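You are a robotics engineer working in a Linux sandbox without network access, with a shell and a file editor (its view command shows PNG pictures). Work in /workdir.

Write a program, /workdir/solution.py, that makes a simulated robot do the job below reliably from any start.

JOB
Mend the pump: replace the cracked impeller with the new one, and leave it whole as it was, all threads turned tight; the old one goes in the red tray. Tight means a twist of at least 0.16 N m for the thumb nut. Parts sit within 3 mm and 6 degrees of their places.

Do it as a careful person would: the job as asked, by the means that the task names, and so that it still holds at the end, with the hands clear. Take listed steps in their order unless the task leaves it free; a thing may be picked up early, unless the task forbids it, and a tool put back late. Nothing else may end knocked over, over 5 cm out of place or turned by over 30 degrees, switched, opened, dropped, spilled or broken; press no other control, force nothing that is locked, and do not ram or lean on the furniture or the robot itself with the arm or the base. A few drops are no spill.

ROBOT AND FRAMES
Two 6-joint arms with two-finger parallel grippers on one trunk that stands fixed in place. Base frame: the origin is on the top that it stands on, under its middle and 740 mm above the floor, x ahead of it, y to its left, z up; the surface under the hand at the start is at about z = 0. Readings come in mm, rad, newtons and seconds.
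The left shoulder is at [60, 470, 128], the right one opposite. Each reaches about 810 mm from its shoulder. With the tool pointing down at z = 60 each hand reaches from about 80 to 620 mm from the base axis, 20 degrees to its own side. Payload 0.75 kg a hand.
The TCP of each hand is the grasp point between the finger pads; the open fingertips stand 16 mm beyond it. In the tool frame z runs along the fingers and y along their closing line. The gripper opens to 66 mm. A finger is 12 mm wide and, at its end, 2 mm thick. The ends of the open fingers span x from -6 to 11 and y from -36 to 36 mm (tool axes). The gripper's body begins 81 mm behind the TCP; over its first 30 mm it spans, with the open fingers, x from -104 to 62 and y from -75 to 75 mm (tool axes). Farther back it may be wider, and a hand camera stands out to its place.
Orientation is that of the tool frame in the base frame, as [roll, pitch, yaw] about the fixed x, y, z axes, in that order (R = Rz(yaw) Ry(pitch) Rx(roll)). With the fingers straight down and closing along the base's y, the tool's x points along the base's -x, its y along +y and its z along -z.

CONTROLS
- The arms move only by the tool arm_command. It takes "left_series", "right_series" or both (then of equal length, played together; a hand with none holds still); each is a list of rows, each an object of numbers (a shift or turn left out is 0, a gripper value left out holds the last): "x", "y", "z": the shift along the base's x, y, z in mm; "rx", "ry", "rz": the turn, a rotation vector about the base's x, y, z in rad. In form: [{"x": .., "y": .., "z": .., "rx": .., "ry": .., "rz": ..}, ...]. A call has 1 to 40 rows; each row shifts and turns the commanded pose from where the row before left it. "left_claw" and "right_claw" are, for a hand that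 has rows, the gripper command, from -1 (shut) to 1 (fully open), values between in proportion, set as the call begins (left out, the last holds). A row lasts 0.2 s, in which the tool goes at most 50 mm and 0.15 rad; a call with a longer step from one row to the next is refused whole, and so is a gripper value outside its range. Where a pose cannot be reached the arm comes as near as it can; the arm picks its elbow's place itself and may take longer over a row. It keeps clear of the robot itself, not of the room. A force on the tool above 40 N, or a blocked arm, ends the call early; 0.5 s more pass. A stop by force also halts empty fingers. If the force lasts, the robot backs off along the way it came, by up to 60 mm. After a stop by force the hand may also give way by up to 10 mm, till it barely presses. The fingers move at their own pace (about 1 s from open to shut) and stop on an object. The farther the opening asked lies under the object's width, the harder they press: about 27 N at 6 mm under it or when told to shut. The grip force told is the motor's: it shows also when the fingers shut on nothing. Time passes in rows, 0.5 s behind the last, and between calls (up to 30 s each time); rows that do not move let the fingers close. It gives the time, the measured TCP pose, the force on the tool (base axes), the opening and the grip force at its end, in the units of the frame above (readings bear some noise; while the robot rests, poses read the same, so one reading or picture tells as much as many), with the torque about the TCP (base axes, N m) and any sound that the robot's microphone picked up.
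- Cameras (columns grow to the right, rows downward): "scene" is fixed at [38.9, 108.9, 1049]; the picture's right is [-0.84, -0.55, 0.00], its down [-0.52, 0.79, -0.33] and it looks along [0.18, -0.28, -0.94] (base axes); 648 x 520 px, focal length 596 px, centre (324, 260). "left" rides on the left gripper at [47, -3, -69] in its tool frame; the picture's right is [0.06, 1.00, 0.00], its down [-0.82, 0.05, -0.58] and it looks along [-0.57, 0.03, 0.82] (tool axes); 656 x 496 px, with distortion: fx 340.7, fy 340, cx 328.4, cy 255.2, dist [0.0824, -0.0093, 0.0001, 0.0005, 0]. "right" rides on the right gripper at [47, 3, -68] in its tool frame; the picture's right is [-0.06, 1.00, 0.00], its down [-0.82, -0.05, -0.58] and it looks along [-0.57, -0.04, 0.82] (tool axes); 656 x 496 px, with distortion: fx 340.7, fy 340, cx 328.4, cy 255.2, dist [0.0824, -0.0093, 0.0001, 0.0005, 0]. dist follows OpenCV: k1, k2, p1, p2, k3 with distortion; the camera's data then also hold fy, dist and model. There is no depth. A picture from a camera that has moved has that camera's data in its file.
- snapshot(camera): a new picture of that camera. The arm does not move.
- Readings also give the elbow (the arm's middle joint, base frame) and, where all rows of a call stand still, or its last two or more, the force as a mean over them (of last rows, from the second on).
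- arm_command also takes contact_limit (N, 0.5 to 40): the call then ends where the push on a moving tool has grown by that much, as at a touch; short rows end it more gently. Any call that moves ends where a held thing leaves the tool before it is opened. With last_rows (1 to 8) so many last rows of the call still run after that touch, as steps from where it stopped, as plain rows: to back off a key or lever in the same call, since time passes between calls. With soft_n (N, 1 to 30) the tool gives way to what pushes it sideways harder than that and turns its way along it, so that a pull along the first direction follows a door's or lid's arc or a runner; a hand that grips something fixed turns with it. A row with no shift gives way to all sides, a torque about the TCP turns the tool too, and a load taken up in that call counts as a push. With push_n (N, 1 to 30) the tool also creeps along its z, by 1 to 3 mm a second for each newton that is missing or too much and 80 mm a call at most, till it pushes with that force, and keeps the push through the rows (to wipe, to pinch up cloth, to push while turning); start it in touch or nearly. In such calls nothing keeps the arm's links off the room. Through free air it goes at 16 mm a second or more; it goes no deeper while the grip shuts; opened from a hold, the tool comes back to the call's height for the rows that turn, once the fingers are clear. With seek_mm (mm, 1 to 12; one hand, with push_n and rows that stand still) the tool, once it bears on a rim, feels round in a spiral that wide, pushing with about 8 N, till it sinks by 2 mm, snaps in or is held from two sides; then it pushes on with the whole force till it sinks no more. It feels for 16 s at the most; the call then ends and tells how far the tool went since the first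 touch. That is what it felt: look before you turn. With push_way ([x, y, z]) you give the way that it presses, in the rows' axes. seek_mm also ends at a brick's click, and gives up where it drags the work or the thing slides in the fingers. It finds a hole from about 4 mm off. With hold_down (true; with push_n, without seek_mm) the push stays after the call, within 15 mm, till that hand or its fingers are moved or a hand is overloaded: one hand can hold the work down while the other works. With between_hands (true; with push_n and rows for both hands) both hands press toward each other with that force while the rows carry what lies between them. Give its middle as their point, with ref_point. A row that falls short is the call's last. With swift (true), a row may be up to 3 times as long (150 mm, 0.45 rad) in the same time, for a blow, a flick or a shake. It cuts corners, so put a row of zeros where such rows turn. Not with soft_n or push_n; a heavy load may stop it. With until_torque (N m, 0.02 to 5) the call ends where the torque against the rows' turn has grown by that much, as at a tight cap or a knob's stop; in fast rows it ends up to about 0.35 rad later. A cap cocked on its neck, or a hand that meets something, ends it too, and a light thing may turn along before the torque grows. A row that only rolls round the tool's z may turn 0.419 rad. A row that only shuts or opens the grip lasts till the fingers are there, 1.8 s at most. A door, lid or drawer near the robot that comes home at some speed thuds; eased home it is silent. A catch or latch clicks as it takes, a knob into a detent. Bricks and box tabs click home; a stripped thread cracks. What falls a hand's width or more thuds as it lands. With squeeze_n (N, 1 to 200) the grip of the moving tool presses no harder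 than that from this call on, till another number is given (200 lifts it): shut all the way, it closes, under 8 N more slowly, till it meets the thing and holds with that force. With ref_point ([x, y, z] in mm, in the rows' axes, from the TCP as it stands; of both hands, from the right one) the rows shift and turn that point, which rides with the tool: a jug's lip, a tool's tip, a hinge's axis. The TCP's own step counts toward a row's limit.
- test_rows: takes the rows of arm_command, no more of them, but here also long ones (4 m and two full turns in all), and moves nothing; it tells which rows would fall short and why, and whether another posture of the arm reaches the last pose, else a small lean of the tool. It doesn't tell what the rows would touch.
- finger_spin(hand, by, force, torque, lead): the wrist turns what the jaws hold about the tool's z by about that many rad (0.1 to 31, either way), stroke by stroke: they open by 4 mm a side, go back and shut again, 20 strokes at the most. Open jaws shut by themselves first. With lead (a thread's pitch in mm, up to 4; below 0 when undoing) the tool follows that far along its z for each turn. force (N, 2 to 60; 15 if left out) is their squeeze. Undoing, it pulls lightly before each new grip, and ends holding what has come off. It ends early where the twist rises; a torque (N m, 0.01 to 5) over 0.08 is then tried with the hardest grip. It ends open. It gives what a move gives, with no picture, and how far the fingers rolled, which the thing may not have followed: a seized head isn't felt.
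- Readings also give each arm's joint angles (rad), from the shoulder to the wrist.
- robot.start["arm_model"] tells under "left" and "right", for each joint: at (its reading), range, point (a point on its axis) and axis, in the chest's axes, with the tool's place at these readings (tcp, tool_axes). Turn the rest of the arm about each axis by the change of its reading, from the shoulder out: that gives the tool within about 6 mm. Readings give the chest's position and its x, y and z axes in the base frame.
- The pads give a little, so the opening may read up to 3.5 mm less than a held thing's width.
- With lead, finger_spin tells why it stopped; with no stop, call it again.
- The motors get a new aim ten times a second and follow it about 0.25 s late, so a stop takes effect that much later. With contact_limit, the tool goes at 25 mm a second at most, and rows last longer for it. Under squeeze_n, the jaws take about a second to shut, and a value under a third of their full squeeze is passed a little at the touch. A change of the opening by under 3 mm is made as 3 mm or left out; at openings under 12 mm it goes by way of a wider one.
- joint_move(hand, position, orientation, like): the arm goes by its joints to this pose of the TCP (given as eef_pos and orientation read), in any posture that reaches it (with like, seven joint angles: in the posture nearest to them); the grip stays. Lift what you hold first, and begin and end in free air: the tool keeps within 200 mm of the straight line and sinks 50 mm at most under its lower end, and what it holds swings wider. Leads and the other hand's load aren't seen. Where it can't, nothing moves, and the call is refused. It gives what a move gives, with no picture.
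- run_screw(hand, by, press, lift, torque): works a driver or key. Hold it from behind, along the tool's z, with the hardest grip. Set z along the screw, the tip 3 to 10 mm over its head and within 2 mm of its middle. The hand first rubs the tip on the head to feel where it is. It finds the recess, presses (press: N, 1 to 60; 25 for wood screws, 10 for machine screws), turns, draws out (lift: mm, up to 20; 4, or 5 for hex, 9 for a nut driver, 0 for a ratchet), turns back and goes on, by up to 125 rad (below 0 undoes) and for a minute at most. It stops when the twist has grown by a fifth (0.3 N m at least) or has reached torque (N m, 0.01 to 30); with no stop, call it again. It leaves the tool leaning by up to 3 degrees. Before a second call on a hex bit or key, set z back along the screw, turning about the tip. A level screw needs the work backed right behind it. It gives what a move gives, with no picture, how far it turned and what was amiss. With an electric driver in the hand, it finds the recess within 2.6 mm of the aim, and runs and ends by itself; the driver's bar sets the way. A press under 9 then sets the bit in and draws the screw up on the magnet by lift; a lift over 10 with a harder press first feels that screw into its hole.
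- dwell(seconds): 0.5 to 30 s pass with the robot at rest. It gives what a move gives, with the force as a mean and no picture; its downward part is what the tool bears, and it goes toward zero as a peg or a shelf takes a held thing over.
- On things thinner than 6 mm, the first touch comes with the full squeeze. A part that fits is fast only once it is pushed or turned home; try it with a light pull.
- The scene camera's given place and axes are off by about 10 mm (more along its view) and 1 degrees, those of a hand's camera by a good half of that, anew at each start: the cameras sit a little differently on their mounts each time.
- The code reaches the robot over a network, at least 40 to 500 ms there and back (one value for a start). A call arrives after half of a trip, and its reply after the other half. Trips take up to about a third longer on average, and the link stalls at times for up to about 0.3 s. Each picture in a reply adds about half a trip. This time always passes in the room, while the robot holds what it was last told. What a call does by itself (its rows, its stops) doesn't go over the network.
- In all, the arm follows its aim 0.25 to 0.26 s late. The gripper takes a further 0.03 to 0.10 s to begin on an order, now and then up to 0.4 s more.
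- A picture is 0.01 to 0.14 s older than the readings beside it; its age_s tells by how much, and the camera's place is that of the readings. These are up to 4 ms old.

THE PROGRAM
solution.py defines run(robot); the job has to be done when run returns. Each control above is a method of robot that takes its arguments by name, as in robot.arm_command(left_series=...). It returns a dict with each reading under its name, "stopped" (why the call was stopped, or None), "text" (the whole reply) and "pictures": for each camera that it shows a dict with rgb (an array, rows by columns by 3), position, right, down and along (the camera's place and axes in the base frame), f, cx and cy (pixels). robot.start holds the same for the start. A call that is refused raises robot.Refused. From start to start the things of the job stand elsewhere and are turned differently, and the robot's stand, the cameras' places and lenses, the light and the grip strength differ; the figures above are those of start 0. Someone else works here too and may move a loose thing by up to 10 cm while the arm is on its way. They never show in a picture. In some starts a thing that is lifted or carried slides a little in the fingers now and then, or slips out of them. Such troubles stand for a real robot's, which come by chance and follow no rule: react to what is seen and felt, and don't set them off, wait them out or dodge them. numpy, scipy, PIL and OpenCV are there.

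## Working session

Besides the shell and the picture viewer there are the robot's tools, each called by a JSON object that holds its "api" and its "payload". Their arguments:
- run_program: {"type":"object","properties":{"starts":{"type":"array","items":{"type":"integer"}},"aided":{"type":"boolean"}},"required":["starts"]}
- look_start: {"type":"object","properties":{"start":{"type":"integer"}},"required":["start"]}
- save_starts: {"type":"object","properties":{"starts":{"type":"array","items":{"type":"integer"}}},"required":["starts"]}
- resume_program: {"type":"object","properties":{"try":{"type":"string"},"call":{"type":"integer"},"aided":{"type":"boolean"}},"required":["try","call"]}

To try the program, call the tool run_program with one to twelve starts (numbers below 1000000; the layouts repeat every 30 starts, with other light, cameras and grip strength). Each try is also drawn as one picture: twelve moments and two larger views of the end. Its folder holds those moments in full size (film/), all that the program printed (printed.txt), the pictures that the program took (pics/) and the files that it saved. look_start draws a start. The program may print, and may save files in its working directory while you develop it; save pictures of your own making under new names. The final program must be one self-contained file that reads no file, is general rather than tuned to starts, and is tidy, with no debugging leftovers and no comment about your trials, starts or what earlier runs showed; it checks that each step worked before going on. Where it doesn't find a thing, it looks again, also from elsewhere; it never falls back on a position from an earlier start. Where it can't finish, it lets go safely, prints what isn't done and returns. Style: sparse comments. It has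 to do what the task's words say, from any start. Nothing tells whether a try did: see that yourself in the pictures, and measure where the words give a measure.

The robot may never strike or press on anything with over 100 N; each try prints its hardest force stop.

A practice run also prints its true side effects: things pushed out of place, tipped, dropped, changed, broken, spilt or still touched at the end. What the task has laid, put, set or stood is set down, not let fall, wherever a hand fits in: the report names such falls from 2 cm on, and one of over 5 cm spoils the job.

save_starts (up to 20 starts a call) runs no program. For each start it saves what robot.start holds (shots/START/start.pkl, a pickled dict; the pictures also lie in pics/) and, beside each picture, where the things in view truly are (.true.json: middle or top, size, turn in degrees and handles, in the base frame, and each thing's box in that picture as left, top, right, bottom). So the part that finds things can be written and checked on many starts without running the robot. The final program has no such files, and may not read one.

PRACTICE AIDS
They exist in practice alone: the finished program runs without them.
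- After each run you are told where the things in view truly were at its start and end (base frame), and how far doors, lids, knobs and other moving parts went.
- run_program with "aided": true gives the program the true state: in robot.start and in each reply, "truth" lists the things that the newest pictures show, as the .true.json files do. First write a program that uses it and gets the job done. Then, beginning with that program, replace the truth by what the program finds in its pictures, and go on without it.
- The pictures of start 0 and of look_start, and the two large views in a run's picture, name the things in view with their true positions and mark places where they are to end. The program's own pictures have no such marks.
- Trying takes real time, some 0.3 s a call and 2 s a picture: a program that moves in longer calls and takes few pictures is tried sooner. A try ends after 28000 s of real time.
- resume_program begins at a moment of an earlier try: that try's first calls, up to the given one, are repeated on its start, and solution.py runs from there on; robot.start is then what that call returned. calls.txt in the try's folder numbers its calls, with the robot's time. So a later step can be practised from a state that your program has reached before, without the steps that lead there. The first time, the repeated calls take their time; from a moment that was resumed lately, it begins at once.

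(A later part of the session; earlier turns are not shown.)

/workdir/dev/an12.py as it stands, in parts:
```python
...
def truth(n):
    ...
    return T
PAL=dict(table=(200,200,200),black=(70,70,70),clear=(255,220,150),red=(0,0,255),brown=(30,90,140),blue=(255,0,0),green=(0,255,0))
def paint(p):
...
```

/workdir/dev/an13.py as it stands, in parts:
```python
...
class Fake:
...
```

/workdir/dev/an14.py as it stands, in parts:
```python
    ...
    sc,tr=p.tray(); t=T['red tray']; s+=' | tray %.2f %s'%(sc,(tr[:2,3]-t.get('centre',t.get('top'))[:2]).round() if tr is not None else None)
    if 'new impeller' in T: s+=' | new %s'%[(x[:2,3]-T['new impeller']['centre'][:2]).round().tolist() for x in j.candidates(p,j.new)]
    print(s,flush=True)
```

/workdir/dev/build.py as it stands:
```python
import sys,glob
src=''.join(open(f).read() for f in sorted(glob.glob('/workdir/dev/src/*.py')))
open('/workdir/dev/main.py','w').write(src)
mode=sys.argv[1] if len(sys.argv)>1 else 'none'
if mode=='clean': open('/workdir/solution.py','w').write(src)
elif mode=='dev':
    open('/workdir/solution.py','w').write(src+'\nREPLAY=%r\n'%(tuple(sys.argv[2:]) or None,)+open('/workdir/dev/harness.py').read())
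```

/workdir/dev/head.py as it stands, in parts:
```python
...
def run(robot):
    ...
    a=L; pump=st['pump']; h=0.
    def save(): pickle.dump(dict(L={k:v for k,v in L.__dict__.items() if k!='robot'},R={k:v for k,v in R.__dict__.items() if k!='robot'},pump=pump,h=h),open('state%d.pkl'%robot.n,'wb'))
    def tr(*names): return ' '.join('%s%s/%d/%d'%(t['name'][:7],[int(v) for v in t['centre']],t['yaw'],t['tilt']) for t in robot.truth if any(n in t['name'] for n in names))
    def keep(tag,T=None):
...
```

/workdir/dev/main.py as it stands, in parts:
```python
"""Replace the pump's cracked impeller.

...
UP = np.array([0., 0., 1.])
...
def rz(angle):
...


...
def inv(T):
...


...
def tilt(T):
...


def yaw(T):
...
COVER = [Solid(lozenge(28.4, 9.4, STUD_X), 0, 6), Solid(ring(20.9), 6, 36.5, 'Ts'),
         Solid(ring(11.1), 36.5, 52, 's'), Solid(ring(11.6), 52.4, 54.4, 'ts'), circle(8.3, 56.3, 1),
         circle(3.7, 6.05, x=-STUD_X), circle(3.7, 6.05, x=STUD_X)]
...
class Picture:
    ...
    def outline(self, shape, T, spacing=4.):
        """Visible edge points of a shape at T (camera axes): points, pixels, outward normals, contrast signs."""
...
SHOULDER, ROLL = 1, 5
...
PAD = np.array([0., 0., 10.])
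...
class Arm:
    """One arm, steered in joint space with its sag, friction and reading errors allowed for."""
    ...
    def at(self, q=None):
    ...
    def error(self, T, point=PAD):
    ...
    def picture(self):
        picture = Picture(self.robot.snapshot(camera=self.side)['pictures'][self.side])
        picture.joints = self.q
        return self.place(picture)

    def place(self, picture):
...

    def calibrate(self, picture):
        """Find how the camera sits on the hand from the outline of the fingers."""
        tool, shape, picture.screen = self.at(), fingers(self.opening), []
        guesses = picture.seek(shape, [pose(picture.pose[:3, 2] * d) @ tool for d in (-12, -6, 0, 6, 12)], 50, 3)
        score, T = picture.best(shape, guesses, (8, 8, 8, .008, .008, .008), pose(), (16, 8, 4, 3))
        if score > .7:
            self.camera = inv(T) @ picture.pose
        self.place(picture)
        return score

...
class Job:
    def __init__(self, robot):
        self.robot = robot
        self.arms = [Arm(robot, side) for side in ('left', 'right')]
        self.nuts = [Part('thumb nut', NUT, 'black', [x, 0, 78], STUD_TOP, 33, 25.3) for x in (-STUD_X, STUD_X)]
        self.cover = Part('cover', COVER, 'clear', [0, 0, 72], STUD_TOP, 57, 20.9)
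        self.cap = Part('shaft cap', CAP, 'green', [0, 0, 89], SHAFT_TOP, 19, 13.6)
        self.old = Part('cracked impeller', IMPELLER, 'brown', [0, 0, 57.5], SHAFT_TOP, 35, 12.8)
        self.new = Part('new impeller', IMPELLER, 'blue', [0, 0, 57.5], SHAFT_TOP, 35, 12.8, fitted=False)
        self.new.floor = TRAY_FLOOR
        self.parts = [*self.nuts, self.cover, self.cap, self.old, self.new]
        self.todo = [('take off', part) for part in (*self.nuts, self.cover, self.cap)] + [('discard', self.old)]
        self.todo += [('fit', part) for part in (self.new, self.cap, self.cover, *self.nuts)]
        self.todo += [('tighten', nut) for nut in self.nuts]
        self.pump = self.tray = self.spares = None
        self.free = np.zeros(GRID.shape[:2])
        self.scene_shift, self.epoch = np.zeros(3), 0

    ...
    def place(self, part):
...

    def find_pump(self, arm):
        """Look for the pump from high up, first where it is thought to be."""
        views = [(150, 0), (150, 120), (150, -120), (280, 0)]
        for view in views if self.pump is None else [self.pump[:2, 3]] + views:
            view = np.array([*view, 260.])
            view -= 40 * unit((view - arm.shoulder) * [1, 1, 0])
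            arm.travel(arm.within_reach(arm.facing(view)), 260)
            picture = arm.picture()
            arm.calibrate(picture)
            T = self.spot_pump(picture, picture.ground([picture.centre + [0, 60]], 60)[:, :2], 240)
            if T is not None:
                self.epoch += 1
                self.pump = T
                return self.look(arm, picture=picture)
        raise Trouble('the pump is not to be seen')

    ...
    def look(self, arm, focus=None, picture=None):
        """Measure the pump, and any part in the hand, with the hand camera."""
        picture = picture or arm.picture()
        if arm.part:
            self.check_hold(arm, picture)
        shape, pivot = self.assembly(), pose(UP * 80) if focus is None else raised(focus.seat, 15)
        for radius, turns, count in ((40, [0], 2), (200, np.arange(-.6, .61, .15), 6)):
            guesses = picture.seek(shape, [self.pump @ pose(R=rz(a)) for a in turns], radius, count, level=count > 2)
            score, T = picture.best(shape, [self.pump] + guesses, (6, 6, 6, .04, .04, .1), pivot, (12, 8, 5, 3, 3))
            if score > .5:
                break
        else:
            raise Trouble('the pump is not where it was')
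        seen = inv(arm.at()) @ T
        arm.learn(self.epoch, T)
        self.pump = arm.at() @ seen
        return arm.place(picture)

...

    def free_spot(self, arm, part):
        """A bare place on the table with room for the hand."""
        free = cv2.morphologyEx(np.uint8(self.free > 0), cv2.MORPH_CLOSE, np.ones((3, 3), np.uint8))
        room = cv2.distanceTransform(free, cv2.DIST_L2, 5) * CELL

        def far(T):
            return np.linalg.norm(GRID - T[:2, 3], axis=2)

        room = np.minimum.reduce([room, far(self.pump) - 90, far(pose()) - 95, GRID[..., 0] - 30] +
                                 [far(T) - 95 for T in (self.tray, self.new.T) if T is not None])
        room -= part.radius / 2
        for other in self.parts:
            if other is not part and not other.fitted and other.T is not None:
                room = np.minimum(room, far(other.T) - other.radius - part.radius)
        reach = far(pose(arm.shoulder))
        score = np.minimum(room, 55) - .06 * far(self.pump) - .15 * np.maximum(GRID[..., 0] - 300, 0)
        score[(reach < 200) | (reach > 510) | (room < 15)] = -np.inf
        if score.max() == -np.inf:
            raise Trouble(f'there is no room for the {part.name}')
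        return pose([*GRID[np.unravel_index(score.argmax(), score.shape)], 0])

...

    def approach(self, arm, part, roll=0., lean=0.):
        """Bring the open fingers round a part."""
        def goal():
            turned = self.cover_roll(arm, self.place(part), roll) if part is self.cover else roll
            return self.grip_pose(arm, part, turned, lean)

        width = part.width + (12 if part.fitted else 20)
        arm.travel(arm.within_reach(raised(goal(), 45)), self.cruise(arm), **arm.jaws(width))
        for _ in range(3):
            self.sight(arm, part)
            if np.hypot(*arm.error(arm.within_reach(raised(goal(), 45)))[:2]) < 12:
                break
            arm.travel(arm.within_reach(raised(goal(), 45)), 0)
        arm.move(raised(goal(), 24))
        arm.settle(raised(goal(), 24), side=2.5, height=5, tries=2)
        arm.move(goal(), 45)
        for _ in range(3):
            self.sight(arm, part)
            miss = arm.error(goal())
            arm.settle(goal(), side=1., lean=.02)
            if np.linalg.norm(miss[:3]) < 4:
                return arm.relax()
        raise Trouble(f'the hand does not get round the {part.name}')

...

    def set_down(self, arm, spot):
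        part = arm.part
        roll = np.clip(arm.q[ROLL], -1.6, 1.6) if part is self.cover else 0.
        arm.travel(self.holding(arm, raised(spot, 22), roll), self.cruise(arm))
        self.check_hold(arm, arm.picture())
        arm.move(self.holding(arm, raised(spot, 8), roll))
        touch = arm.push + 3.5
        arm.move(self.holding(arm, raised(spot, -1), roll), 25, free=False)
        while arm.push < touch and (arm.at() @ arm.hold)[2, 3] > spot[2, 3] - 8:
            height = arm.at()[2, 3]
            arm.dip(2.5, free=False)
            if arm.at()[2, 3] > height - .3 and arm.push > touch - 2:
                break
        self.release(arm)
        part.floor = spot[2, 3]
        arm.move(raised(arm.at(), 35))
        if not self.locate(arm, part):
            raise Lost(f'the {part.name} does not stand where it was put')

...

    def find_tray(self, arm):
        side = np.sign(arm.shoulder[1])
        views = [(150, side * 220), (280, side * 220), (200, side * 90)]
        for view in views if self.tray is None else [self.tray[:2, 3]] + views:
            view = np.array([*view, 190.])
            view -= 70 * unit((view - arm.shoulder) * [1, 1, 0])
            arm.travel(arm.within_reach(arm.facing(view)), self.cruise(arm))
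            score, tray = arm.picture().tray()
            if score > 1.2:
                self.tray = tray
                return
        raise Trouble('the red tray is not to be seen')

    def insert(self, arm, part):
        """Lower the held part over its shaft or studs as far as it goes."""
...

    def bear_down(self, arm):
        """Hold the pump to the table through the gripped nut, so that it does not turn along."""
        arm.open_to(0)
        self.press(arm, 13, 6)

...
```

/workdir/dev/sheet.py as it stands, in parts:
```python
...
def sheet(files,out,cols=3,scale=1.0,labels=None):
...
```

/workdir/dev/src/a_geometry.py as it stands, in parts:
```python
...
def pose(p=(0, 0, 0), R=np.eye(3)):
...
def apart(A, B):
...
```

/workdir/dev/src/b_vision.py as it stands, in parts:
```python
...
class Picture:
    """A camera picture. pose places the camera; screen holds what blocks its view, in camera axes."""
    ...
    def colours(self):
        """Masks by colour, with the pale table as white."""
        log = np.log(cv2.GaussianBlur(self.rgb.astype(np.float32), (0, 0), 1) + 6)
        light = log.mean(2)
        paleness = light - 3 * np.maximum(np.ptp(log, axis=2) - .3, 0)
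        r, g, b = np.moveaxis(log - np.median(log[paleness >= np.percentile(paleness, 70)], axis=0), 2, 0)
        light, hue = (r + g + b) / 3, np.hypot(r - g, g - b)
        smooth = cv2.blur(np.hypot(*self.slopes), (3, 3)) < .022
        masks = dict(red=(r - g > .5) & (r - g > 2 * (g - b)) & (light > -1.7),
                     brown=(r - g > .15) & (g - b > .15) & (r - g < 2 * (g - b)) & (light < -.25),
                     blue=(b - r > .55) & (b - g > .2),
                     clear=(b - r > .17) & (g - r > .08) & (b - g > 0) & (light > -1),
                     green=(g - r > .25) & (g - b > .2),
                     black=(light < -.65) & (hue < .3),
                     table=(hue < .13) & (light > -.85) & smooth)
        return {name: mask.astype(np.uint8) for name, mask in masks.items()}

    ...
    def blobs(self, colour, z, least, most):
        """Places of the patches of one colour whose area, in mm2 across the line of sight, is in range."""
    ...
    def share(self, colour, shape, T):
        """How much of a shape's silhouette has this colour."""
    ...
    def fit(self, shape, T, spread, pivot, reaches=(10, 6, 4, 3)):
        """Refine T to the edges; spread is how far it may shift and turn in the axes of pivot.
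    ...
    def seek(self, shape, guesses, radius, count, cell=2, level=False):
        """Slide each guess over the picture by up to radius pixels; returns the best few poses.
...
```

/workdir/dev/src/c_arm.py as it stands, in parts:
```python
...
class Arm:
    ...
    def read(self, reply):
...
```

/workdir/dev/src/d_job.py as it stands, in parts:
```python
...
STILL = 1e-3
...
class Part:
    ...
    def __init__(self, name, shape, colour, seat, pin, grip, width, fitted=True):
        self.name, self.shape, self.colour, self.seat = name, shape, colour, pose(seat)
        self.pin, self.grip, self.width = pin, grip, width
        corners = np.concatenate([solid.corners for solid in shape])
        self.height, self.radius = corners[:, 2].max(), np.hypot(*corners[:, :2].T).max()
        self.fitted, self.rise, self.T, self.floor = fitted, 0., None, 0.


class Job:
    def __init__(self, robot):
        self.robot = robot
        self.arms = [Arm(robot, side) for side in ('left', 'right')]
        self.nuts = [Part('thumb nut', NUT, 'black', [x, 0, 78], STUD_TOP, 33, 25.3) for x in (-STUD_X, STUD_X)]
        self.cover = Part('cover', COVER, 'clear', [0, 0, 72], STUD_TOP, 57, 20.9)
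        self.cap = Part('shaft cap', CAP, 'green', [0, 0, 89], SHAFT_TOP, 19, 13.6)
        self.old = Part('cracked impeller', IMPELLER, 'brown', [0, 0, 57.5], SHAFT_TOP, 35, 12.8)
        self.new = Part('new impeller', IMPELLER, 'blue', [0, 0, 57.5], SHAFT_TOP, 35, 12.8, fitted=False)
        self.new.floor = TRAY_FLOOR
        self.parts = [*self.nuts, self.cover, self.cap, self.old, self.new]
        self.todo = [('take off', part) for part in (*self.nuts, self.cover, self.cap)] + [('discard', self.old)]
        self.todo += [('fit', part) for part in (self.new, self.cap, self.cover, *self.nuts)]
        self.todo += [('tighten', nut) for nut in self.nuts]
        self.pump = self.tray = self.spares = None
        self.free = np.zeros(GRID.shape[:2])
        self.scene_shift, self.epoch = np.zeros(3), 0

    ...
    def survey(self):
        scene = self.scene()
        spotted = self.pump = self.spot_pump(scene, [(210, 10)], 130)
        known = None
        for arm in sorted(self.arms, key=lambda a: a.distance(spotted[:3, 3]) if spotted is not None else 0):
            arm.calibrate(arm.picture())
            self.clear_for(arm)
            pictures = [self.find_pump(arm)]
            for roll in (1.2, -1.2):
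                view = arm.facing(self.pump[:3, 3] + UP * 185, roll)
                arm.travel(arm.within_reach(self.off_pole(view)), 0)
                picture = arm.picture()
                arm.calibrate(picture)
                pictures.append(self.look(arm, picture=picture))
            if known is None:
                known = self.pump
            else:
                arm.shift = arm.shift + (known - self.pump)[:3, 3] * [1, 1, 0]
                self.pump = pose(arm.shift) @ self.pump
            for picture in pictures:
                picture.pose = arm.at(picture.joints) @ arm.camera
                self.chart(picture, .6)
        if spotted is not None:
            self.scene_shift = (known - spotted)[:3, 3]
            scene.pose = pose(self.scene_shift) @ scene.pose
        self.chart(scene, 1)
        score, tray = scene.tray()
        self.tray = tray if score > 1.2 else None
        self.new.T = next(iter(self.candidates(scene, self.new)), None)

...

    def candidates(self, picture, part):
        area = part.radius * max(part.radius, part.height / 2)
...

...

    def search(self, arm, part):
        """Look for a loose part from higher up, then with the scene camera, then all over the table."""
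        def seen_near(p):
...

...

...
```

```bash
cd /workdir && cat > dev/an15.py <<'E'
import sys;sys.path.insert(0,'/workdir/dev')
from an13 import *
ims=[]
for n in (0,1,7,10,13,19,20,21,22,30,32,33):
    r=Fake(n); T=truth(n); p=Picture(r.start['pictures']['scene'])
    d=json.load(open(f'/workdir/shots/{n}/pics/000_scene.true.json')); b=[t['box'] for t in d if t['name']=='new impeller']
    if not b: print(n,'not in view'); continue
    b=b[0]; cx,cy=(b[0]+b[2])//2,(b[1]+b[3])//2
    for im in (p.rgb[:,:,::-1],paint(p)):
        im=np.pad(im,((40,40),(40,40),(0,0)))[cy:cy+80,cx:cx+80]; ims.append(cv2.resize(im,(240,240),interpolation=cv2.INTER_NEAREST))
sheet(ims,'/workdir/dev/a.png',6,1)
E
python dev/an15.py
```

```text
Traceback (most recent call last):
  File "/workdir/dev/an15.py", line 6, in <module>
    d=json.load(open(f'/workdir/shots/{n}/pics/000_scene.true.json')); b=[t['box'] for t in d if t['name']=='new impeller']
                                                                                                 ~^^^^^^^^
TypeError: string indices must be integers, not 'str'
```

View /workdir/dev/a.png

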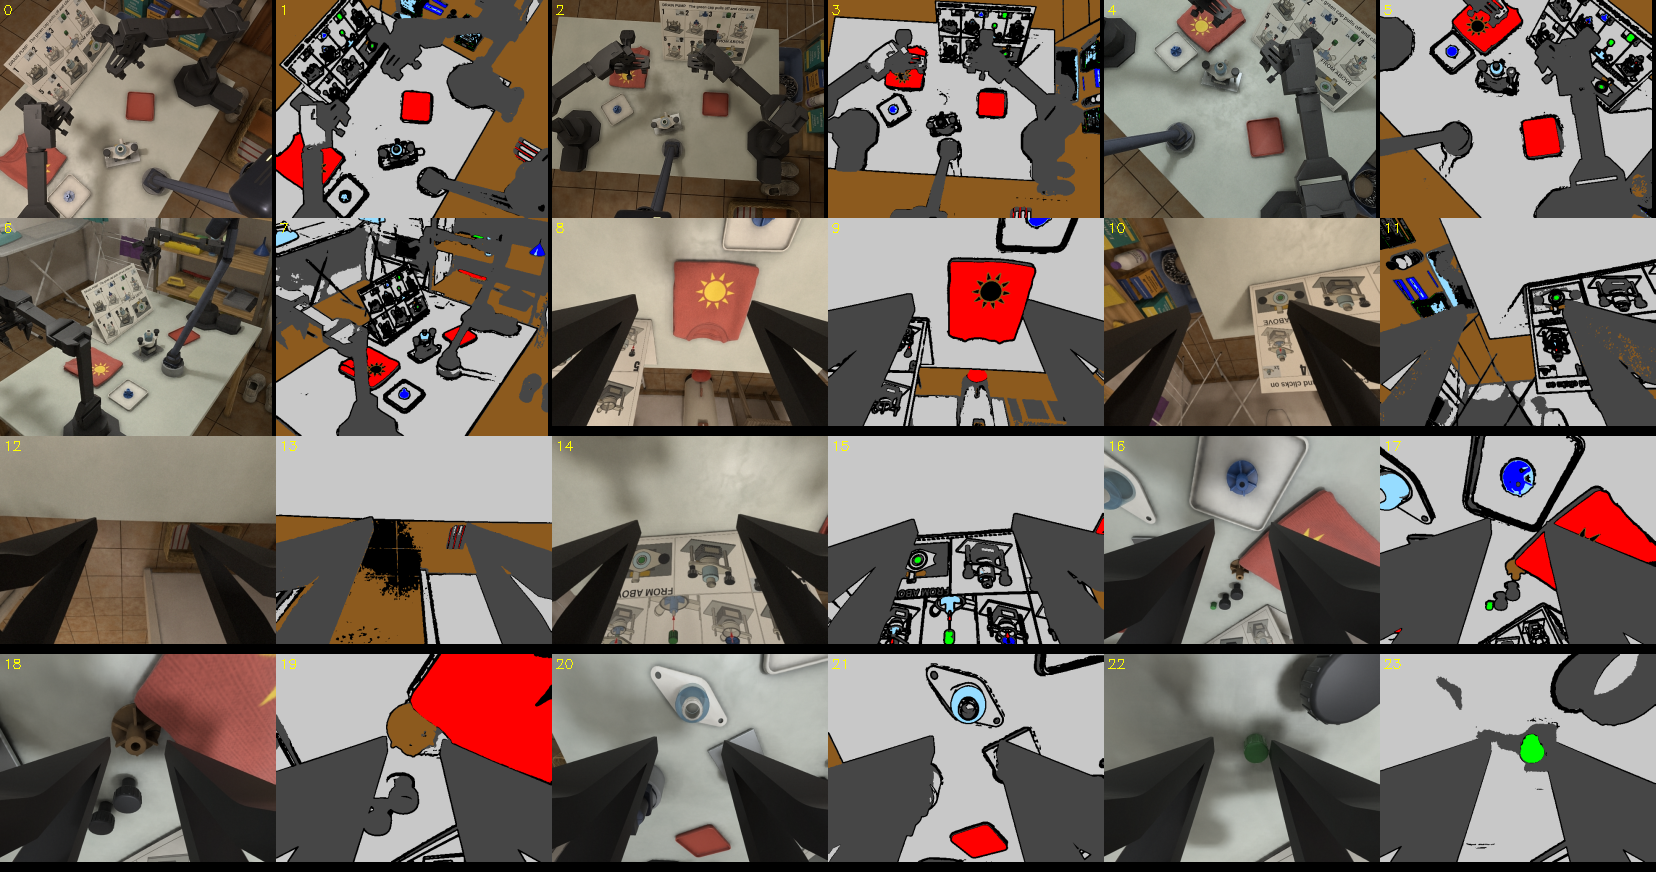

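```bash
cd /workdir && sed -i "s/b=\[t\['box'\] for t in d if/b=[t['box'] for t in d['things'] if/" dev/an15.py && python dev/an15.py
```

```text
(no output)
```

View /workdir/dev/a.png

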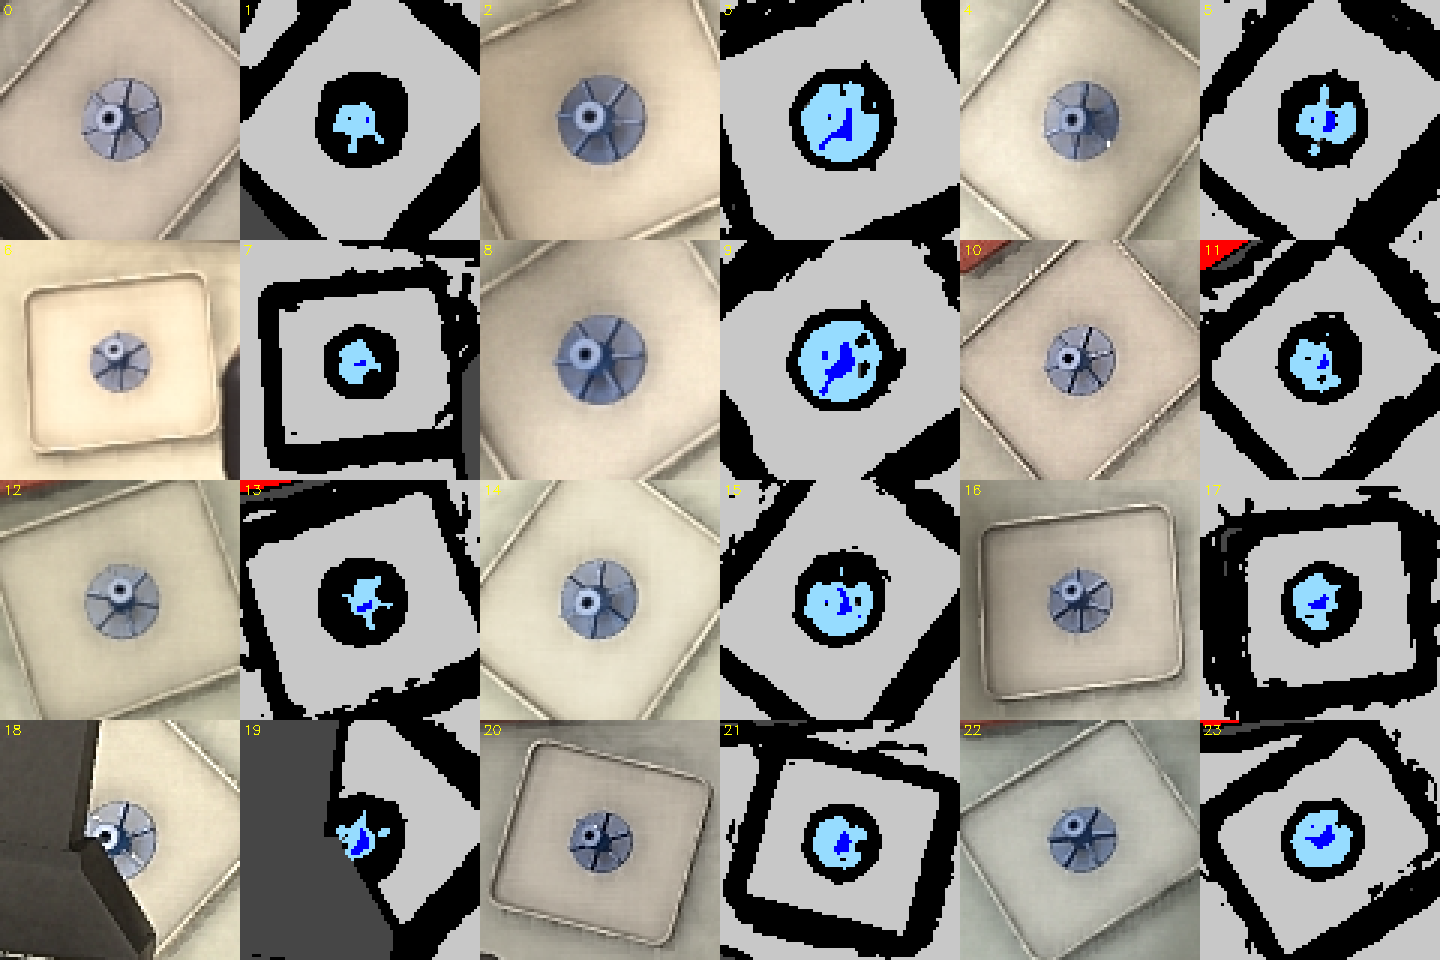

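```bash
cd /workdir && python - <<'E'
p='/workdir/dev/src/b_vision.py'; s=open(p).read()
s=s.replace('''                     blue=(b - r > .55) & (b - g > .2),
                     clear=(b - r > .17) & (g - r > .08) & (b - g > 0) & (light > -1),
''','''                     blue=(b - r > .11) & (g - r > .01) & (b - g > .01) & ((light > -.9) | (b - r > .45)),
''')
open(p,'w').write(s)
p='/workdir/dev/src/d_job.py'; s=open(p).read()
s=s.replace("COVER, 'clear'","COVER, 'blue'")
a=s.index("    def candidates(self"); b=s.index("    def search(self")
s=s[:a]+'''    def match(self, picture, part, starts, radius):
        """Poses near these at which the picture shows the part standing, the best first."""
        turns = np.arange(-.6, .61, .15) if part is self.cover else [0]
        spread = (6, 6, 2.5, .008, .008, .1 if part is self.cover else STILL)
        others = [other.T for other in self.parts if other is not part and not other.fitted and other.T is not None]
        fits = []
        for start in starts:
            guesses = picture.seek(part.shape, [start @ pose(R=rz(a)) for a in turns], radius, 2, level=True)
            for guess in [start] + guesses:
                score, T = picture.fit(part.shape, guess, spread, pose(UP * part.height / 2))
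                if score > .55 and picture.share(part.colour, part.shape, T) > part.share \\
                        and all(apart(T, other) > 18 for other in others):
                    fits.append((score, T))
        return [T for _, T in sorted(fits, key=lambda fit: -fit[0])]

    def candidates(self, picture, part):
        """Where patches of the part's colour are, the nearest to its last place first."""
        area = part.radius * max(part.radius, part.height / 2)
        places = picture.blobs(part.colour, part.floor + part.height / 3, .6 * part.share * area, 8 * area)
        last = part.T if part.T is not None else pose([150, 0, 0])
        places = [pose([*p[:2], part.floor], rz(yaw(last))) for p in places if 20 < p[0] < 450 and abs(p[1]) < 430]
        return sorted((T for T in places if apart(T, self.pump) > 60), key=lambda T: apart(T, last))[:6]

    def locate(self, arm, part):
        """Measure a loose part with the hand camera; tells whether it was found."""
        picture = arm.picture()
        found = (self.match(picture, part, [pose([*part.T[:2, 3], part.floor], rz(yaw(part.T)))], 60)
                 or self.match(picture, part, self.candidates(picture, part), 40))
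        if found:
            part.T = found[0]
        return bool(found)

'''+s[b:]
s=s.replace("self.new.T = next(iter(self.candidates(scene, self.new)), None)","self.new.T = next(iter(self.match(scene, self.new, self.candidates(scene, self.new), 12)), None)")
s=s.replace("        self.fitted, self.rise, self.T","        self.share = .1 if shape is COVER else .3\n        self.fitted, self.rise, self.T")
open(p,'w').write(s)
E
python dev/build.py; sed -i "s/for x in j.candidates(p,j.new)\]/for x in j.match(p,j.new,j.candidates(p,j.new),12)[:1]]+' of %d'%len(j.candidates(p,j.new))/" dev/an14.py; sed -i "s/clear=(255,220,150),//" dev/an12.py
(python dev/an14.py 0 20 > /tmp/a1 2>&1 & python dev/an14.py 20 40 > /tmp/a2 2>&1; wait; cat /tmp/a1 /tmp/a2 | sed 's/ .*| new/ /' | tr '\n' ';')
```

```text
0  [[0.0, 3.0]] of 1;1  [[3.0, 2.0]] of 4;2  [[-4.0, -2.0]] of 2;3  [[2.0, 0.0]] of 2;4  [[3.0, 2.0]] of 1;5  [[5.0, 1.0]] of 2;6  [[5.0, 1.0]] of 1;7  [[-0.0, 1.0]] of 2;8  [[6.0, -0.0]] of 3;9  [[-0.0, 3.0]] of 4;10  [[-47.0, -156.0]] of 6;11  [[-2.0, -1.0]] of 4;12  [[1.0, 3.0]] of 3;13  [[-4.0, 0.0]] of 4;14  [[-5.0, -0.0]] of 3;15  [[-2.0, 4.0]] of 1;16  [[-2.0, 0.0]] of 3;17  [[-0.0, 3.0]] of 3;18  [[1.0, 1.0]] of 5;19  [[2.0, 0.0]] of 1;20  [[6.0, 3.0]] of 1;21  [[3.0, 2.0]] of 1;22  [[-3.0, 1.0]] of 2;23  [[2.0, -2.0]] of 1;24  [[-2.0, 2.0]] of 1;25  [[-3.0, 0.0]] of 2;26  [[-1.0, -8.0]] of 4;27  [[0.0, -2.0]] of 3;28  [[-6.0, 1.0]] of 2;29  [[-5.0, 1.0]] of 1;30  [[1.0, 1.0]] of 1;31  [[-4.0, 2.0]] of 4;32  [[-3.0, -0.0]] of 2;33  [[-2.0, 2.0]] of 3;34  [[2.0, 2.0]] of 2;35  [[1.0, 1.0]] of 1;36  [[1.0, 1.0]] of 2;37  [[1.0, 1.0]] of 2;38  [[-2.0, 1.0]] of 2;39  [[9.0, 2.0]] of 3;
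```

```bash
cd /workdir && cat > dev/an16.py <<'E'
import sys;sys.path.insert(0,'/workdir/dev')
from an13 import *
ims=[]
for n in (10,18,9):
    r=Fake(n); p=Picture(r.start['pictures']['scene']); ims+=[p.rgb[:,:,::-1],paint(p)]
sheet(ims,'/workdir/dev/a.png',2,.7)
E
python dev/an16.py
```

```text
(no output)
```

View /workdir/dev/a.png

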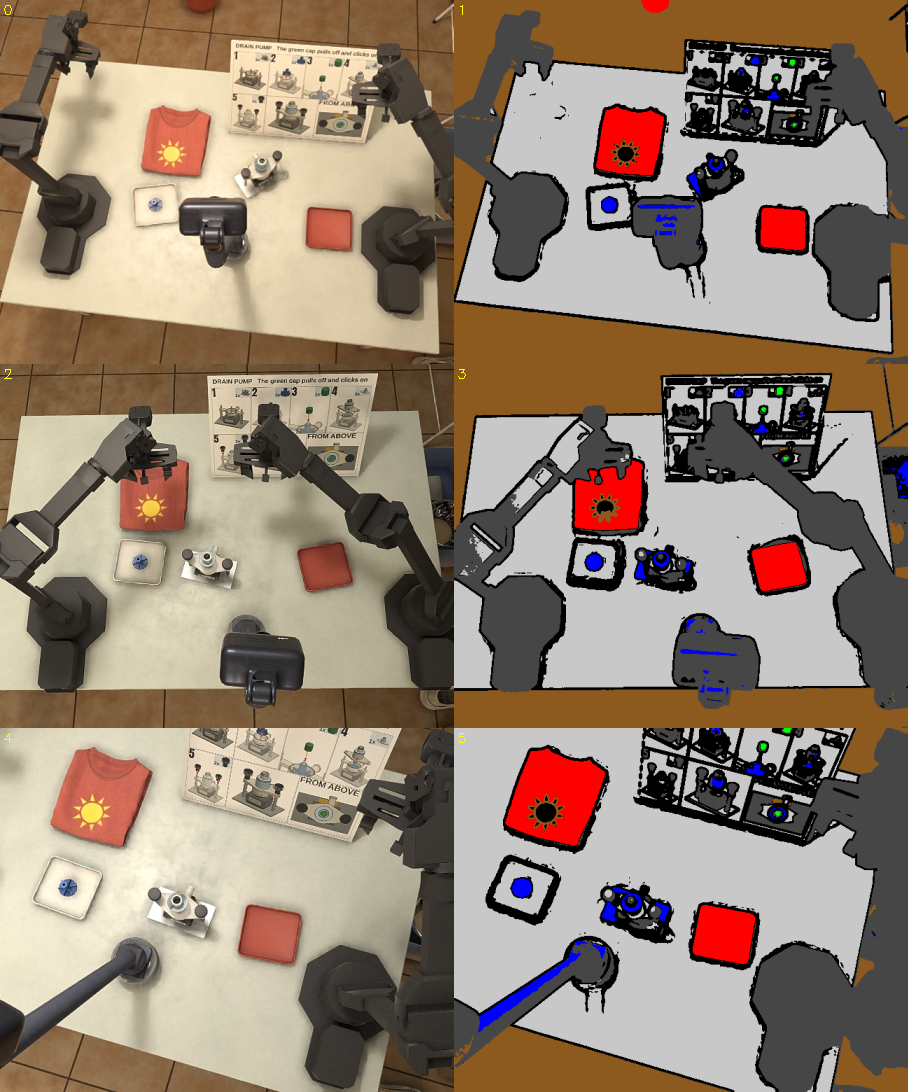

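```bash
cd /workdir && python - <<'E'
p='/workdir/dev/src/d_job.py'; s=open(p).read()
s=s.replace('''                if score > .55 and picture.share(part.colour, part.shape, T) > part.share \\
                        and all(apart(T, other) > 18 for other in others):
                    fits.append((score, T))
''','''                share = picture.share(part.colour, part.shape, T)
                if score > .55 and share > part.share and all(apart(T, other) > 18 for other in others):
                    fits.append((score + share / 2, T))
''')
s=s.replace('''        """Where patches of the part's colour are, the nearest to its last place first."""''','''        """Where patches of the part's colour are, the likeliest first."""''')
s=s.replace('''        return sorted((T for T in places if apart(T, self.pump) > 60), key=lambda T: apart(T, last))[:6]''','''        places = [T for T in places if apart(T, self.pump) > 60]
        return sorted(places, key=lambda T: apart(T, last) / 1000 - picture.share(part.colour, part.shape, T))[:6]''')
open(p,'w').write(s)
E
cat > dev/build.py <<'E'
import sys,glob
src=''.join(open(f).read() for f in sorted(glob.glob('/workdir/dev/src/*.py')))
open('/workdir/dev/main.py','w').write(src)
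mode=sys.argv[1] if len(sys.argv)>1 else 'none'
if mode=='clean': open('/workdir/solution.py','w').write(src)
elif mode=='dev':
    open('/workdir/solution.py','w').write("import sys\nsys.path.insert(0,'/workdir/dev')\nimport harness\ndef run(robot): harness.run(robot,%s)\n"%','.join(sys.argv[2:]))
E
cat > dev/harness.py <<'E'
import pickle,time,traceback,copy,sys,shutil
import numpy as np
import main
from main import *
np.set_printoptions(precision=1,suppress=True,linewidth=220)
def state(o): return {k:v for k,v in vars(o).items() if k!='robot'}
Arm.__getstate__=state; Job.__getstate__=state
class Rec:
    def __init__(s,robot):
        s.r=robot; s.start=robot.start; s.Refused=robot.Refused; s.n=0; s.truth=robot.start.get('truth'); s.t=robot.start['time_s']; s.job=None; s.log=[]
    def __getattr__(s,k):
        f=getattr(s.r,k)
        def g(**kw):
            try: r=f(**kw)
            except s.r.Refused as e: s.n+=1; P('REFUSED',k,e); raise
            s.n+=1; s.t=r.get('time_s',s.t)
            if k=='snapshot':
                s.truth=r.get('truth'); j=s.job; fr=j.free; j.free=None
                s.log.append(dict(n=s.n,cam=kw['camera'],job=pickle.dumps(j),truth=s.truth,fits=[],data={a:b for a,b in r['pictures'][kw['camera']].items() if a!='rgb'},stack=[x.name for x in traceback.extract_stack() if 'main' in x.filename])); j.free=fr
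            if r.get('stopped') or 'sound' in r['text'] or 'reach' in r['text']: P('!!',k,[l[:200] for l in r['text'].split('\n') if not l.startswith(('left_','right_','chest','time_s'))])
            return r
        return g
R=None
def P(*a): print('%3d %4.0f'%(R.n,R.t),*a,flush=True)
def tr(*names): return ' '.join('%s%s/%d/%d'%(t['name'][:7].replace(' ','_'),[int(v) for v in t['centre']],t['yaw'],t['tilt']) for t in (R.truth or []) if 'tilt' in t and any(n in t['name'] for n in names)).replace(', ',',')
def key(part): return {'thumb nut':'nut','cover':'cover','shaft cap':'cap','cracked impeller':'cracked','new impeller':'new'}[part.name]
def hook(cls,name,after=None,before=None):
    f=getattr(cls,name)
    def g(self,*a,**k):
        if before: before(self,*a,**k)
        r=f(self,*a,**k)
        if after: after(self,r,*a,**k)
        return r
    setattr(cls,name,g)
LAST=[0.]
def on_best(self,r,shape,*a,**k):
    LAST[0]=r[0]
    if R.log and r[1] is not None: R.log[-1]['fits'].append((r[0],self.outline(shape,inv(self.pose)@r[1])[1].astype(np.float32)))
def on_match(self,r,picture,part,*a,**k):
    if r:
        sc=picture.fit(part.shape,r[0],[.01]*6,pose(),(3,))[0]; on_best(picture,(sc,r[0]),part.shape)
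        P('   match',part.name,r[0][:3,3],'yaw %.0f sc %.2f share %.2f'%(np.degrees(yaw(r[0])),sc,picture.share(part.colour,part.shape,r[0])),tr(key(part)))
    else: P('   match',part.name,'NONE',tr(key(part)))
def hold(a): return 'hold %s tilt %.1f'%(a.hold[:3,3],np.degrees(np.arctan2(a.hold[0,2],-a.hold[2,2])))
def install():
    hook(Picture,'best',on_best)
    hook(Job,'match',on_match)
    hook(Job,'look',lambda s,r,arm,*a,**k:P('   look',arm.side[0],'sc %.2f'%LAST[0],s.pump[:3,3],'yaw %.1f tilt %.1f'%tuple(np.degrees([yaw(s.pump),tilt(s.pump)])),'tcp',arm.at()[:3,3],tr('drain')))
    hook(Job,'measure',lambda s,r,pic,part,*a:P('   measure',part.name,'sc %.2f'%LAST[0],r if r is None else round(r,2),'believed %.2f'%part.rise,tr(key(part))))
    hook(Job,'check_hold',lambda s,r,arm,*a:P('   check_hold sc %.2f'%LAST[0],hold(arm),'op',arm.opening,tr(key(arm.part))))
    hook(Arm,'calibrate',lambda s,r,*a:P('   calibrate',s.side,'%.2f'%r,s.camera[:3,3],np.degrees(Rotation.from_matrix(s.camera[:3,:3]).as_euler('xyz')),'offset',np.degrees(s.offset)))
    N=[0]
    def pre_settle(s,T,point=PAD,**k): N[0]=R.n,s.error(T,point)
    hook(Arm,'settle',lambda s,r,T,point=PAD,**k:R.n>N[0][0] and P('   settle %d'%(R.n-N[0][0]),N[0][1]*[1,1,1,57,57,57],'->',s.error(T,point)*[1,1,1,57,57,57]),pre_settle)
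    for name in('dip','lean_on'):
        hook(Arm,name,lambda s,r,dz,name=name,**k:P('   %s %.1f z %.1f push %.1f op %.1f'%(name,dz,s.at()[2,3],s.push,s.opening)))
    for name in('move','travel'):
        hook(Arm,name,lambda s,r,T,*a,name=name,**k:P('   %s'%name,T[:3,3],'err',s.error(T)*[1,1,1,57,57,57],'push %.1f'%s.push))
    hook(Arm,'roll_to',lambda s,r,a,**k:P('   roll %.2f at %.2f twist %.2f push %.1f op %.1f'%(a,s.q[ROLL],s.twist,s.push,s.opening)))
    for name in('find_pump','approach','grip','lift','release','set_down','find_tray','insert','search','unscrew','screw','bear_down','scene'):
        if hasattr(Job,name): hook(Job,name,before=lambda s,*a,name=name,**k:P(' ',name))
    hook(Job,'free_spot',lambda s,r,*a:P('  spot',r[:2,3]))
    def checkpoint(s,action,part):
        P('== %s %s'%(action,part.name)); pickle.dump(s,open('state%d.pkl'%R.n,'wb')); pickle.dump(R.log,open('looks.pkl','wb'))
        if R.left is not None:
            R.left-=1
            if R.left<0: raise KeyboardInterrupt
    hook(Job,'perform',before=checkpoint)
def run(robot,resume=None,n=0,steps=None,script=None):
    global R
    first=R is None
    R=Rec(robot); R.left=steps
    if first: install()
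    shutil.copy('/workdir/dev/main.py','main_used.py')
    if resume:
        import glob
        job=pickle.load(open(glob.glob('/workdir/runs/%03d_*/state%d.pkl'%(resume,n))[0],'rb')); R.n=n
        job.robot=R
        for a in job.arms: a.robot=R
    else: job=Job(R)
    R.job=job; real=main.Job; main.Job=lambda robot:job; t=time.time()
    try:
        if script: exec(open('/workdir/dev/'+script).read(),dict(globals(),job=job,R=R))
        else: main.run(R)
    except KeyboardInterrupt: pass
    except Exception: traceback.print_exc(file=sys.stdout)
    finally:
        main.Job=real; pickle.dump(R.log,open('looks.pkl','wb')); pickle.dump(job,open('state%d.pkl'%R.n,'wb'))
        P('end; real %.0f s, pictures %d'%(time.time()-t,len(R.log)),'todo',len(job.todo))
E
cat > dev/lv.py <<'E'
import sys,pickle,glob;sys.path.insert(0,'/workdir/dev')
from harness import *
from sheet import sheet
def folder(run): return glob.glob('/workdir/runs/%03d_*'%int(run))[0]
def looks(run): return {l['n']:l for l in pickle.load(open(folder(run)+'/looks.pkl','rb'))}
def rgb(run,l): return cv2.imread('%s/pics/%03d_%s.png'%(folder(run),l['n'],l['cam']))[:,:,::-1]
def restore(run,n):
    l=looks(run)[n]; job=pickle.loads(l['job']); pic=Picture(dict(l['data'],rgb=rgb(run,l))); arm=None
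    if l['cam']!='scene':
        arm=job.arms[l['cam']=='right']; pic.joints=arm.q; arm.place(pic)
    return job,arm,pic,l
if __name__=='__main__':
    run=sys.argv[1]; L=looks(run)
    if len(sys.argv)==2: print([(n,l['stack'][-3]) for n,l in L.items()]); sys.exit()
    cols,scale=int(sys.argv[2]),float(sys.argv[3]); ns=[]
    for a in sys.argv[4:]:
        if '-' in a: lo,hi=map(int,a.split('-')); ns+=[n for n in L if lo<=n<=hi]
        else: ns.append(int(a))
    ims=[]
    for n in ns:
        im=cv2.resize(np.ascontiguousarray(rgb(run,L[n])[:,:,::-1]),None,fx=scale,fy=scale,interpolation=cv2.INTER_AREA if scale<1 else cv2.INTER_CUBIC)
        for (sc,uv),c in zip(L[n]['fits'],[(0,255,0),(255,0,255),(0,255,255),(0,0,255),(255,255,0)]*9):
            for p in ((uv+.5)*scale-.5).round().astype(int): im[min(p[1],im.shape[0]-1),min(p[0],im.shape[1]-1)]=c
        ims.append(im)
    sheet(ims,'/workdir/dev/a.png',cols,1,['%d %s'%(n,' '.join('%.2f'%f[0] for f in L[n]['fits'])) for n in ns])
E
python dev/build.py dev steps=5; cat solution.py; python dev/an14.py 10 11
```

```text
import sys
sys.path.insert(0,'/workdir/dev')
import harness
def run(robot): harness.run(robot,steps=5)
10 0.5s pump [ -8. -31. -23.] yaw -1 sc 0.83 | tray 1.98 [-5.  3.] | new [[4.0, 4.0]] of 6
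```

{"api": "run_program", "payload": {"starts": [3], "aided": true}}

```text
start 3: the program ran to its end; ended at 5 s after 3 calls; force stops 0; side effects: none; picture: runs/015_start3/film.png
truly, at the start (base frame, mm): drain pump middle [207.0, 58.0, 49.0], turned -49.0 degrees; new impeller middle [206.0, 281.0, 20.0], turned -162.0 degrees; pump cover middle [203.0, 55.0, 100.0], turned -49.0 degrees; shaft cap middle [203.0, 55.0, 96.0], turned -49.0 degrees; thumb nut middle [169.0, 94.0, 93.0], turned -49.0 degrees; thumb nut middle [237.0, 15.0, 93.0], turned -49.0 degrees; red tray top [169.0, -221.0, 4.0], turned -51.0 degrees; pump leaflet middle [555.0, -123.0, 133.0], turned -89.0 degrees; small red t-shirt middle [396.0, 254.0, 11.0], its own corners (two of the hem, then the upper outer ends) [[505.0, 281.0, 12.0], [505.0, 207.0, 8.0], [426.0, 188.0, 9.0], [424.0, 319.0, 11.0]], the middle of its top edge [508.0, 259.0, 8.0], 27% lying open; spares tray middle [206.0, 281.0, 7.0], turned -72.0 degrees; red tray middle [169.0, -221.0, 7.0], turned -51.0 degrees
truly, at the end (base frame, mm): drain pump middle [207.0, 58.0, 49.0], turned -49.0 degrees; new impeller middle [206.0, 281.0, 20.0], turned -162.0 degrees; pump cover middle [203.0, 55.0, 100.0], turned -49.0 degrees; shaft cap middle [203.0, 55.0, 96.0], turned -49.0 degrees; thumb nut middle [169.0, 94.0, 93.0], turned -49.0 degrees; thumb nut middle [237.0, 15.0, 93.0], turned -49.0 degrees; red tray top [169.0, -221.0, 4.0], turned -51.0 degrees; spares tray middle [206.0, 281.0, 7.0], turned -72.0 degrees; red tray middle [169.0, -221.0, 7.0], turned -51.0 degrees; small red t-shirt middle [396.0, 254.0, 11.0], its own corners (two of the hem, then the upper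 outer ends) [[505.0, 281.0, 12.0], [505.0, 207.0, 8.0], [426.0, 188.0, 9.0], [424.0, 319.0, 11.0]], the middle of its top edge [508.0, 259.0, 8.0], 27% lying open
  0    0   scene
Traceback (most recent call last):
  File "/workdir/dev/harness.py", line 84, in run
    else: main.run(R)
          ~~~~~~~~^^^
  File "/workdir/dev/main.py", line 1276, in run
    job.work()
    ~~~~~~~~^^
  File "/workdir/dev/main.py", line 1265, in work
    self.survey()
    ~~~~~~~~~~~^^
  File "/workdir/dev/main.py", line 805, in survey
    scene = self.scene()
  File "/workdir/dev/harness.py", line 31, in g
    r=f(self,*a,**k)
  File "/workdir/dev/main.py", line 771, in scene
    picture = Picture(self.robot.snapshot(camera='scene')['pictures']['scene'])
                      ~~~~~~~~~~~~~~~~~~~^^^^^^^^^^^^^^^^
  File "/workdir/dev/harness.py", line 19, in g
    s.log.append(dict(n=s.n,cam=kw['camera'],job=pickle.dumps(j),truth=s.truth,fits=[],data={a:b for a,b in r['pictures'][kw['camera']].items() if a!='rgb'},stack=[x.name for x in traceback.extract_stack() if 'main' in x.filename])); j.free=fr
                                                 ~~~~~~~~~~~~^^^
_pickle.PicklingError: Can't pickle <class 'main.Job'>: it's not the same object as main.Job
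  3    4 end; real 5 s, pictures 0 todo 12
```

```bash
cd /workdir && python - <<'E'
p='/workdir/dev/harness.py'; s=open(p).read()
s=s.replace("R.job=job; real=main.Job; main.Job=lambda robot:job; t=time.time()","R.job=job; t=time.time()")
s=s.replace("        else: main.run(R)","        else: type(main.run)(main.run.__code__,dict(vars(main),Job=lambda robot:job))(R)")
s=s.replace("main.Job=real; ","")
open(p,'w').write(s)
E
wc -l dev/main.py dev/src/*
```

```text
  1278 dev/main.py
   182 dev/src/a_geometry.py
   249 dev/src/b_vision.py
   282 dev/src/c_arm.py
   565 dev/src/d_job.py
  2556 total
```

{"api": "run_program", "payload": {"starts": [3], "aided": true}}

```text
start 3: the program ran to its end; ended at 42 s after 18 calls; force stops 0; side effects: none; picture: runs/016_start3/film.png
truly, at the start (base frame, mm): drain pump middle [207.0, 58.0, 49.0], turned -49.0 degrees; new impeller middle [206.0, 281.0, 20.0], turned -162.0 degrees; pump cover middle [203.0, 55.0, 100.0], turned -49.0 degrees; shaft cap middle [203.0, 55.0, 96.0], turned -49.0 degrees; thumb nut middle [169.0, 94.0, 93.0], turned -49.0 degrees; thumb nut middle [237.0, 15.0, 93.0], turned -49.0 degrees; red tray top [169.0, -221.0, 4.0], turned -51.0 degrees; pump leaflet middle [555.0, -123.0, 133.0], turned -89.0 degrees; small red t-shirt middle [396.0, 254.0, 11.0], its own corners (two of the hem, then the upper outer ends) [[505.0, 281.0, 12.0], [505.0, 207.0, 8.0], [426.0, 188.0, 9.0], [424.0, 319.0, 11.0]], the middle of its top edge [508.0, 259.0, 8.0], 27% lying open; spares tray middle [206.0, 281.0, 7.0], turned -72.0 degrees; red tray middle [169.0, -221.0, 7.0], turned -51.0 degrees
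truly, at the end (base frame, mm): drain pump middle [207.0, 58.0, 49.0], turned -49.0 degrees; new impeller middle [206.0, 281.0, 20.0], turned -162.0 degrees; pump cover middle [203.0, 55.0, 100.0], turned -49.0 degrees; shaft cap middle [203.0, 55.0, 96.0], turned -49.0 degrees; thumb nut middle [169.0, 94.0, 93.0], turned -49.0 degrees; thumb nut middle [237.0, 15.0, 93.0], turned -49.0 degrees; cracked impeller middle [203.0, 55.0, 73.0], turned -49.0 degrees; spares tray middle [206.0, 281.0, 7.0], turned -72.0 degrees; small red t-shirt middle [396.0, 254.0, 11.0], its own corners (two of the hem, then the upper outer ends) [[505.0, 281.0, 12.0], [505.0, 207.0, 8.0], [426.0, 188.0, 9.0], [424.0, 319.0, 11.0]], the middle of its top edge [508.0, 259.0, 8.0], 27% lying open; red tray middle [169.0, -221.0, 7.0], turned -51.0 degrees; pump leaflet middle [555.0, -123.0, 133.0], turned -89.0 degrees
  0    0   scene
  4    4    calibrate left 1.00 [ 45.5  -2.3 -61.4] [-34.7  -0.2  86.8] offset [0. 0. 0. 0. 0. 0.]
  4    4   find_pump
  5   10    travel [167.4  91.9 260. ] err [-1.2  0.2  4.5 -1.   0.1 -0.2] push -3.4
  6   10    calibrate left 0.99 [ 45.6  -2.2 -61.4] [-34.8  -0.3  86.9] offset [0. 0. 0. 0. 0. 0.]
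  6   10    look l sc 0.91 [190.9  55.3  -0.1] yaw -51.7 tilt 0.1 tcp [161.1  99.3 255.9] drain_p[207,58,49]/-49/0
  7   14    travel [190.9  55.3 184.9] err [-1.4  0.3  1.8 -0.2  0.2 -0.2] push 2.1
  8   14    calibrate left 1.00 [ 45.5  -2.3 -61.4] [-34.7  -0.2  86.9] offset [ 0.  -0.3  0.4  1.5  2.3 -0. ]
  8   14    look l sc 0.86 [192.9  52.6   0.5] yaw -49.8 tilt 0.4 tcp [193.3  50.8 182.4] drain_p[207,58,49]/-49/0
  9   19    travel [192.9  52.6 185.5] err [-0.9 -0.1 -0.2 -0.3  0.   0. ] push -1.5
 10   19    calibrate left 1.00 [ 45.5  -2.3 -61.4] [-34.7  -0.2  86.8] offset [ 0.   0.4 -0.5  1.6  2.2  1.9]
 10   19    look l sc 0.78 [193.   51.5  -0.1] yaw -49.9 tilt 0.3 tcp [194.4  52.7 185.7] drain_p[207,58,49]/-49/0
 11   19    calibrate right 0.99 [ 45.7   7.5 -59.2] [-34.7  -0.1  93.2] offset [0. 0. 0. 0. 0. 0.]
 12   23   find_pump
 13   28    travel [183.1  12.8 260. ] err [ 0.8 -1.1  7.4  0.8 -0.5  0. ] push -4.1
 14   28    calibrate right 0.93 [ 45.6   7.6 -59.2] [-34.6  -0.1  93.3] offset [0. 0. 0. 0. 0. 0.]
 15   32    travel [142.5 -39.3 260. ] err [-1.8 -0.2  2.1  0.2  0.2 -0.1] push 2.0
 16   32    calibrate right 0.98 [ 45.6   7.6 -59.2] [-34.6  -0.2  93.3] offset [0. 0. 0. 0. 0. 0.]
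 16   32    look r sc 0.76 [195.2  51.4  -0.1] yaw -48.4 tilt 0.0 tcp [139.1 -45.2 260.2] drain_p[207,58,49]/-49/0
 17   41    travel [195.2  51.4 184.9] err [ 0.5 -3.8  1.3 -0.3 -0.4 -0.2] push -3.0
 18   41    calibrate right 0.93 [ 45.6   7.5 -59.3] [-34.6  -0.1  93.3] offset [ 0.  -0.4  0.2  1.2  1.6 -0. ]
 18   41    look r sc 0.87 [195.3  51.4   0.9] yaw -48.3 tilt 0.4 tcp [195.1  55.4 182.8] drain_p[207,58,49]/-49/0
Stopped: the right hand cannot reach [195.  55. 183.]. Not done: take off the thumb nut, take off the thumb nut, take off the cover, take off the shaft cap, discard the cracked impeller, fit the new impeller, fit the shaft cap, fit the cover, fit the thumb nut, fit the thumb nut, tighten the thumb nut, tighten the thumb nut
 18   41 end; real 44 s, pictures 9 todo 12
```

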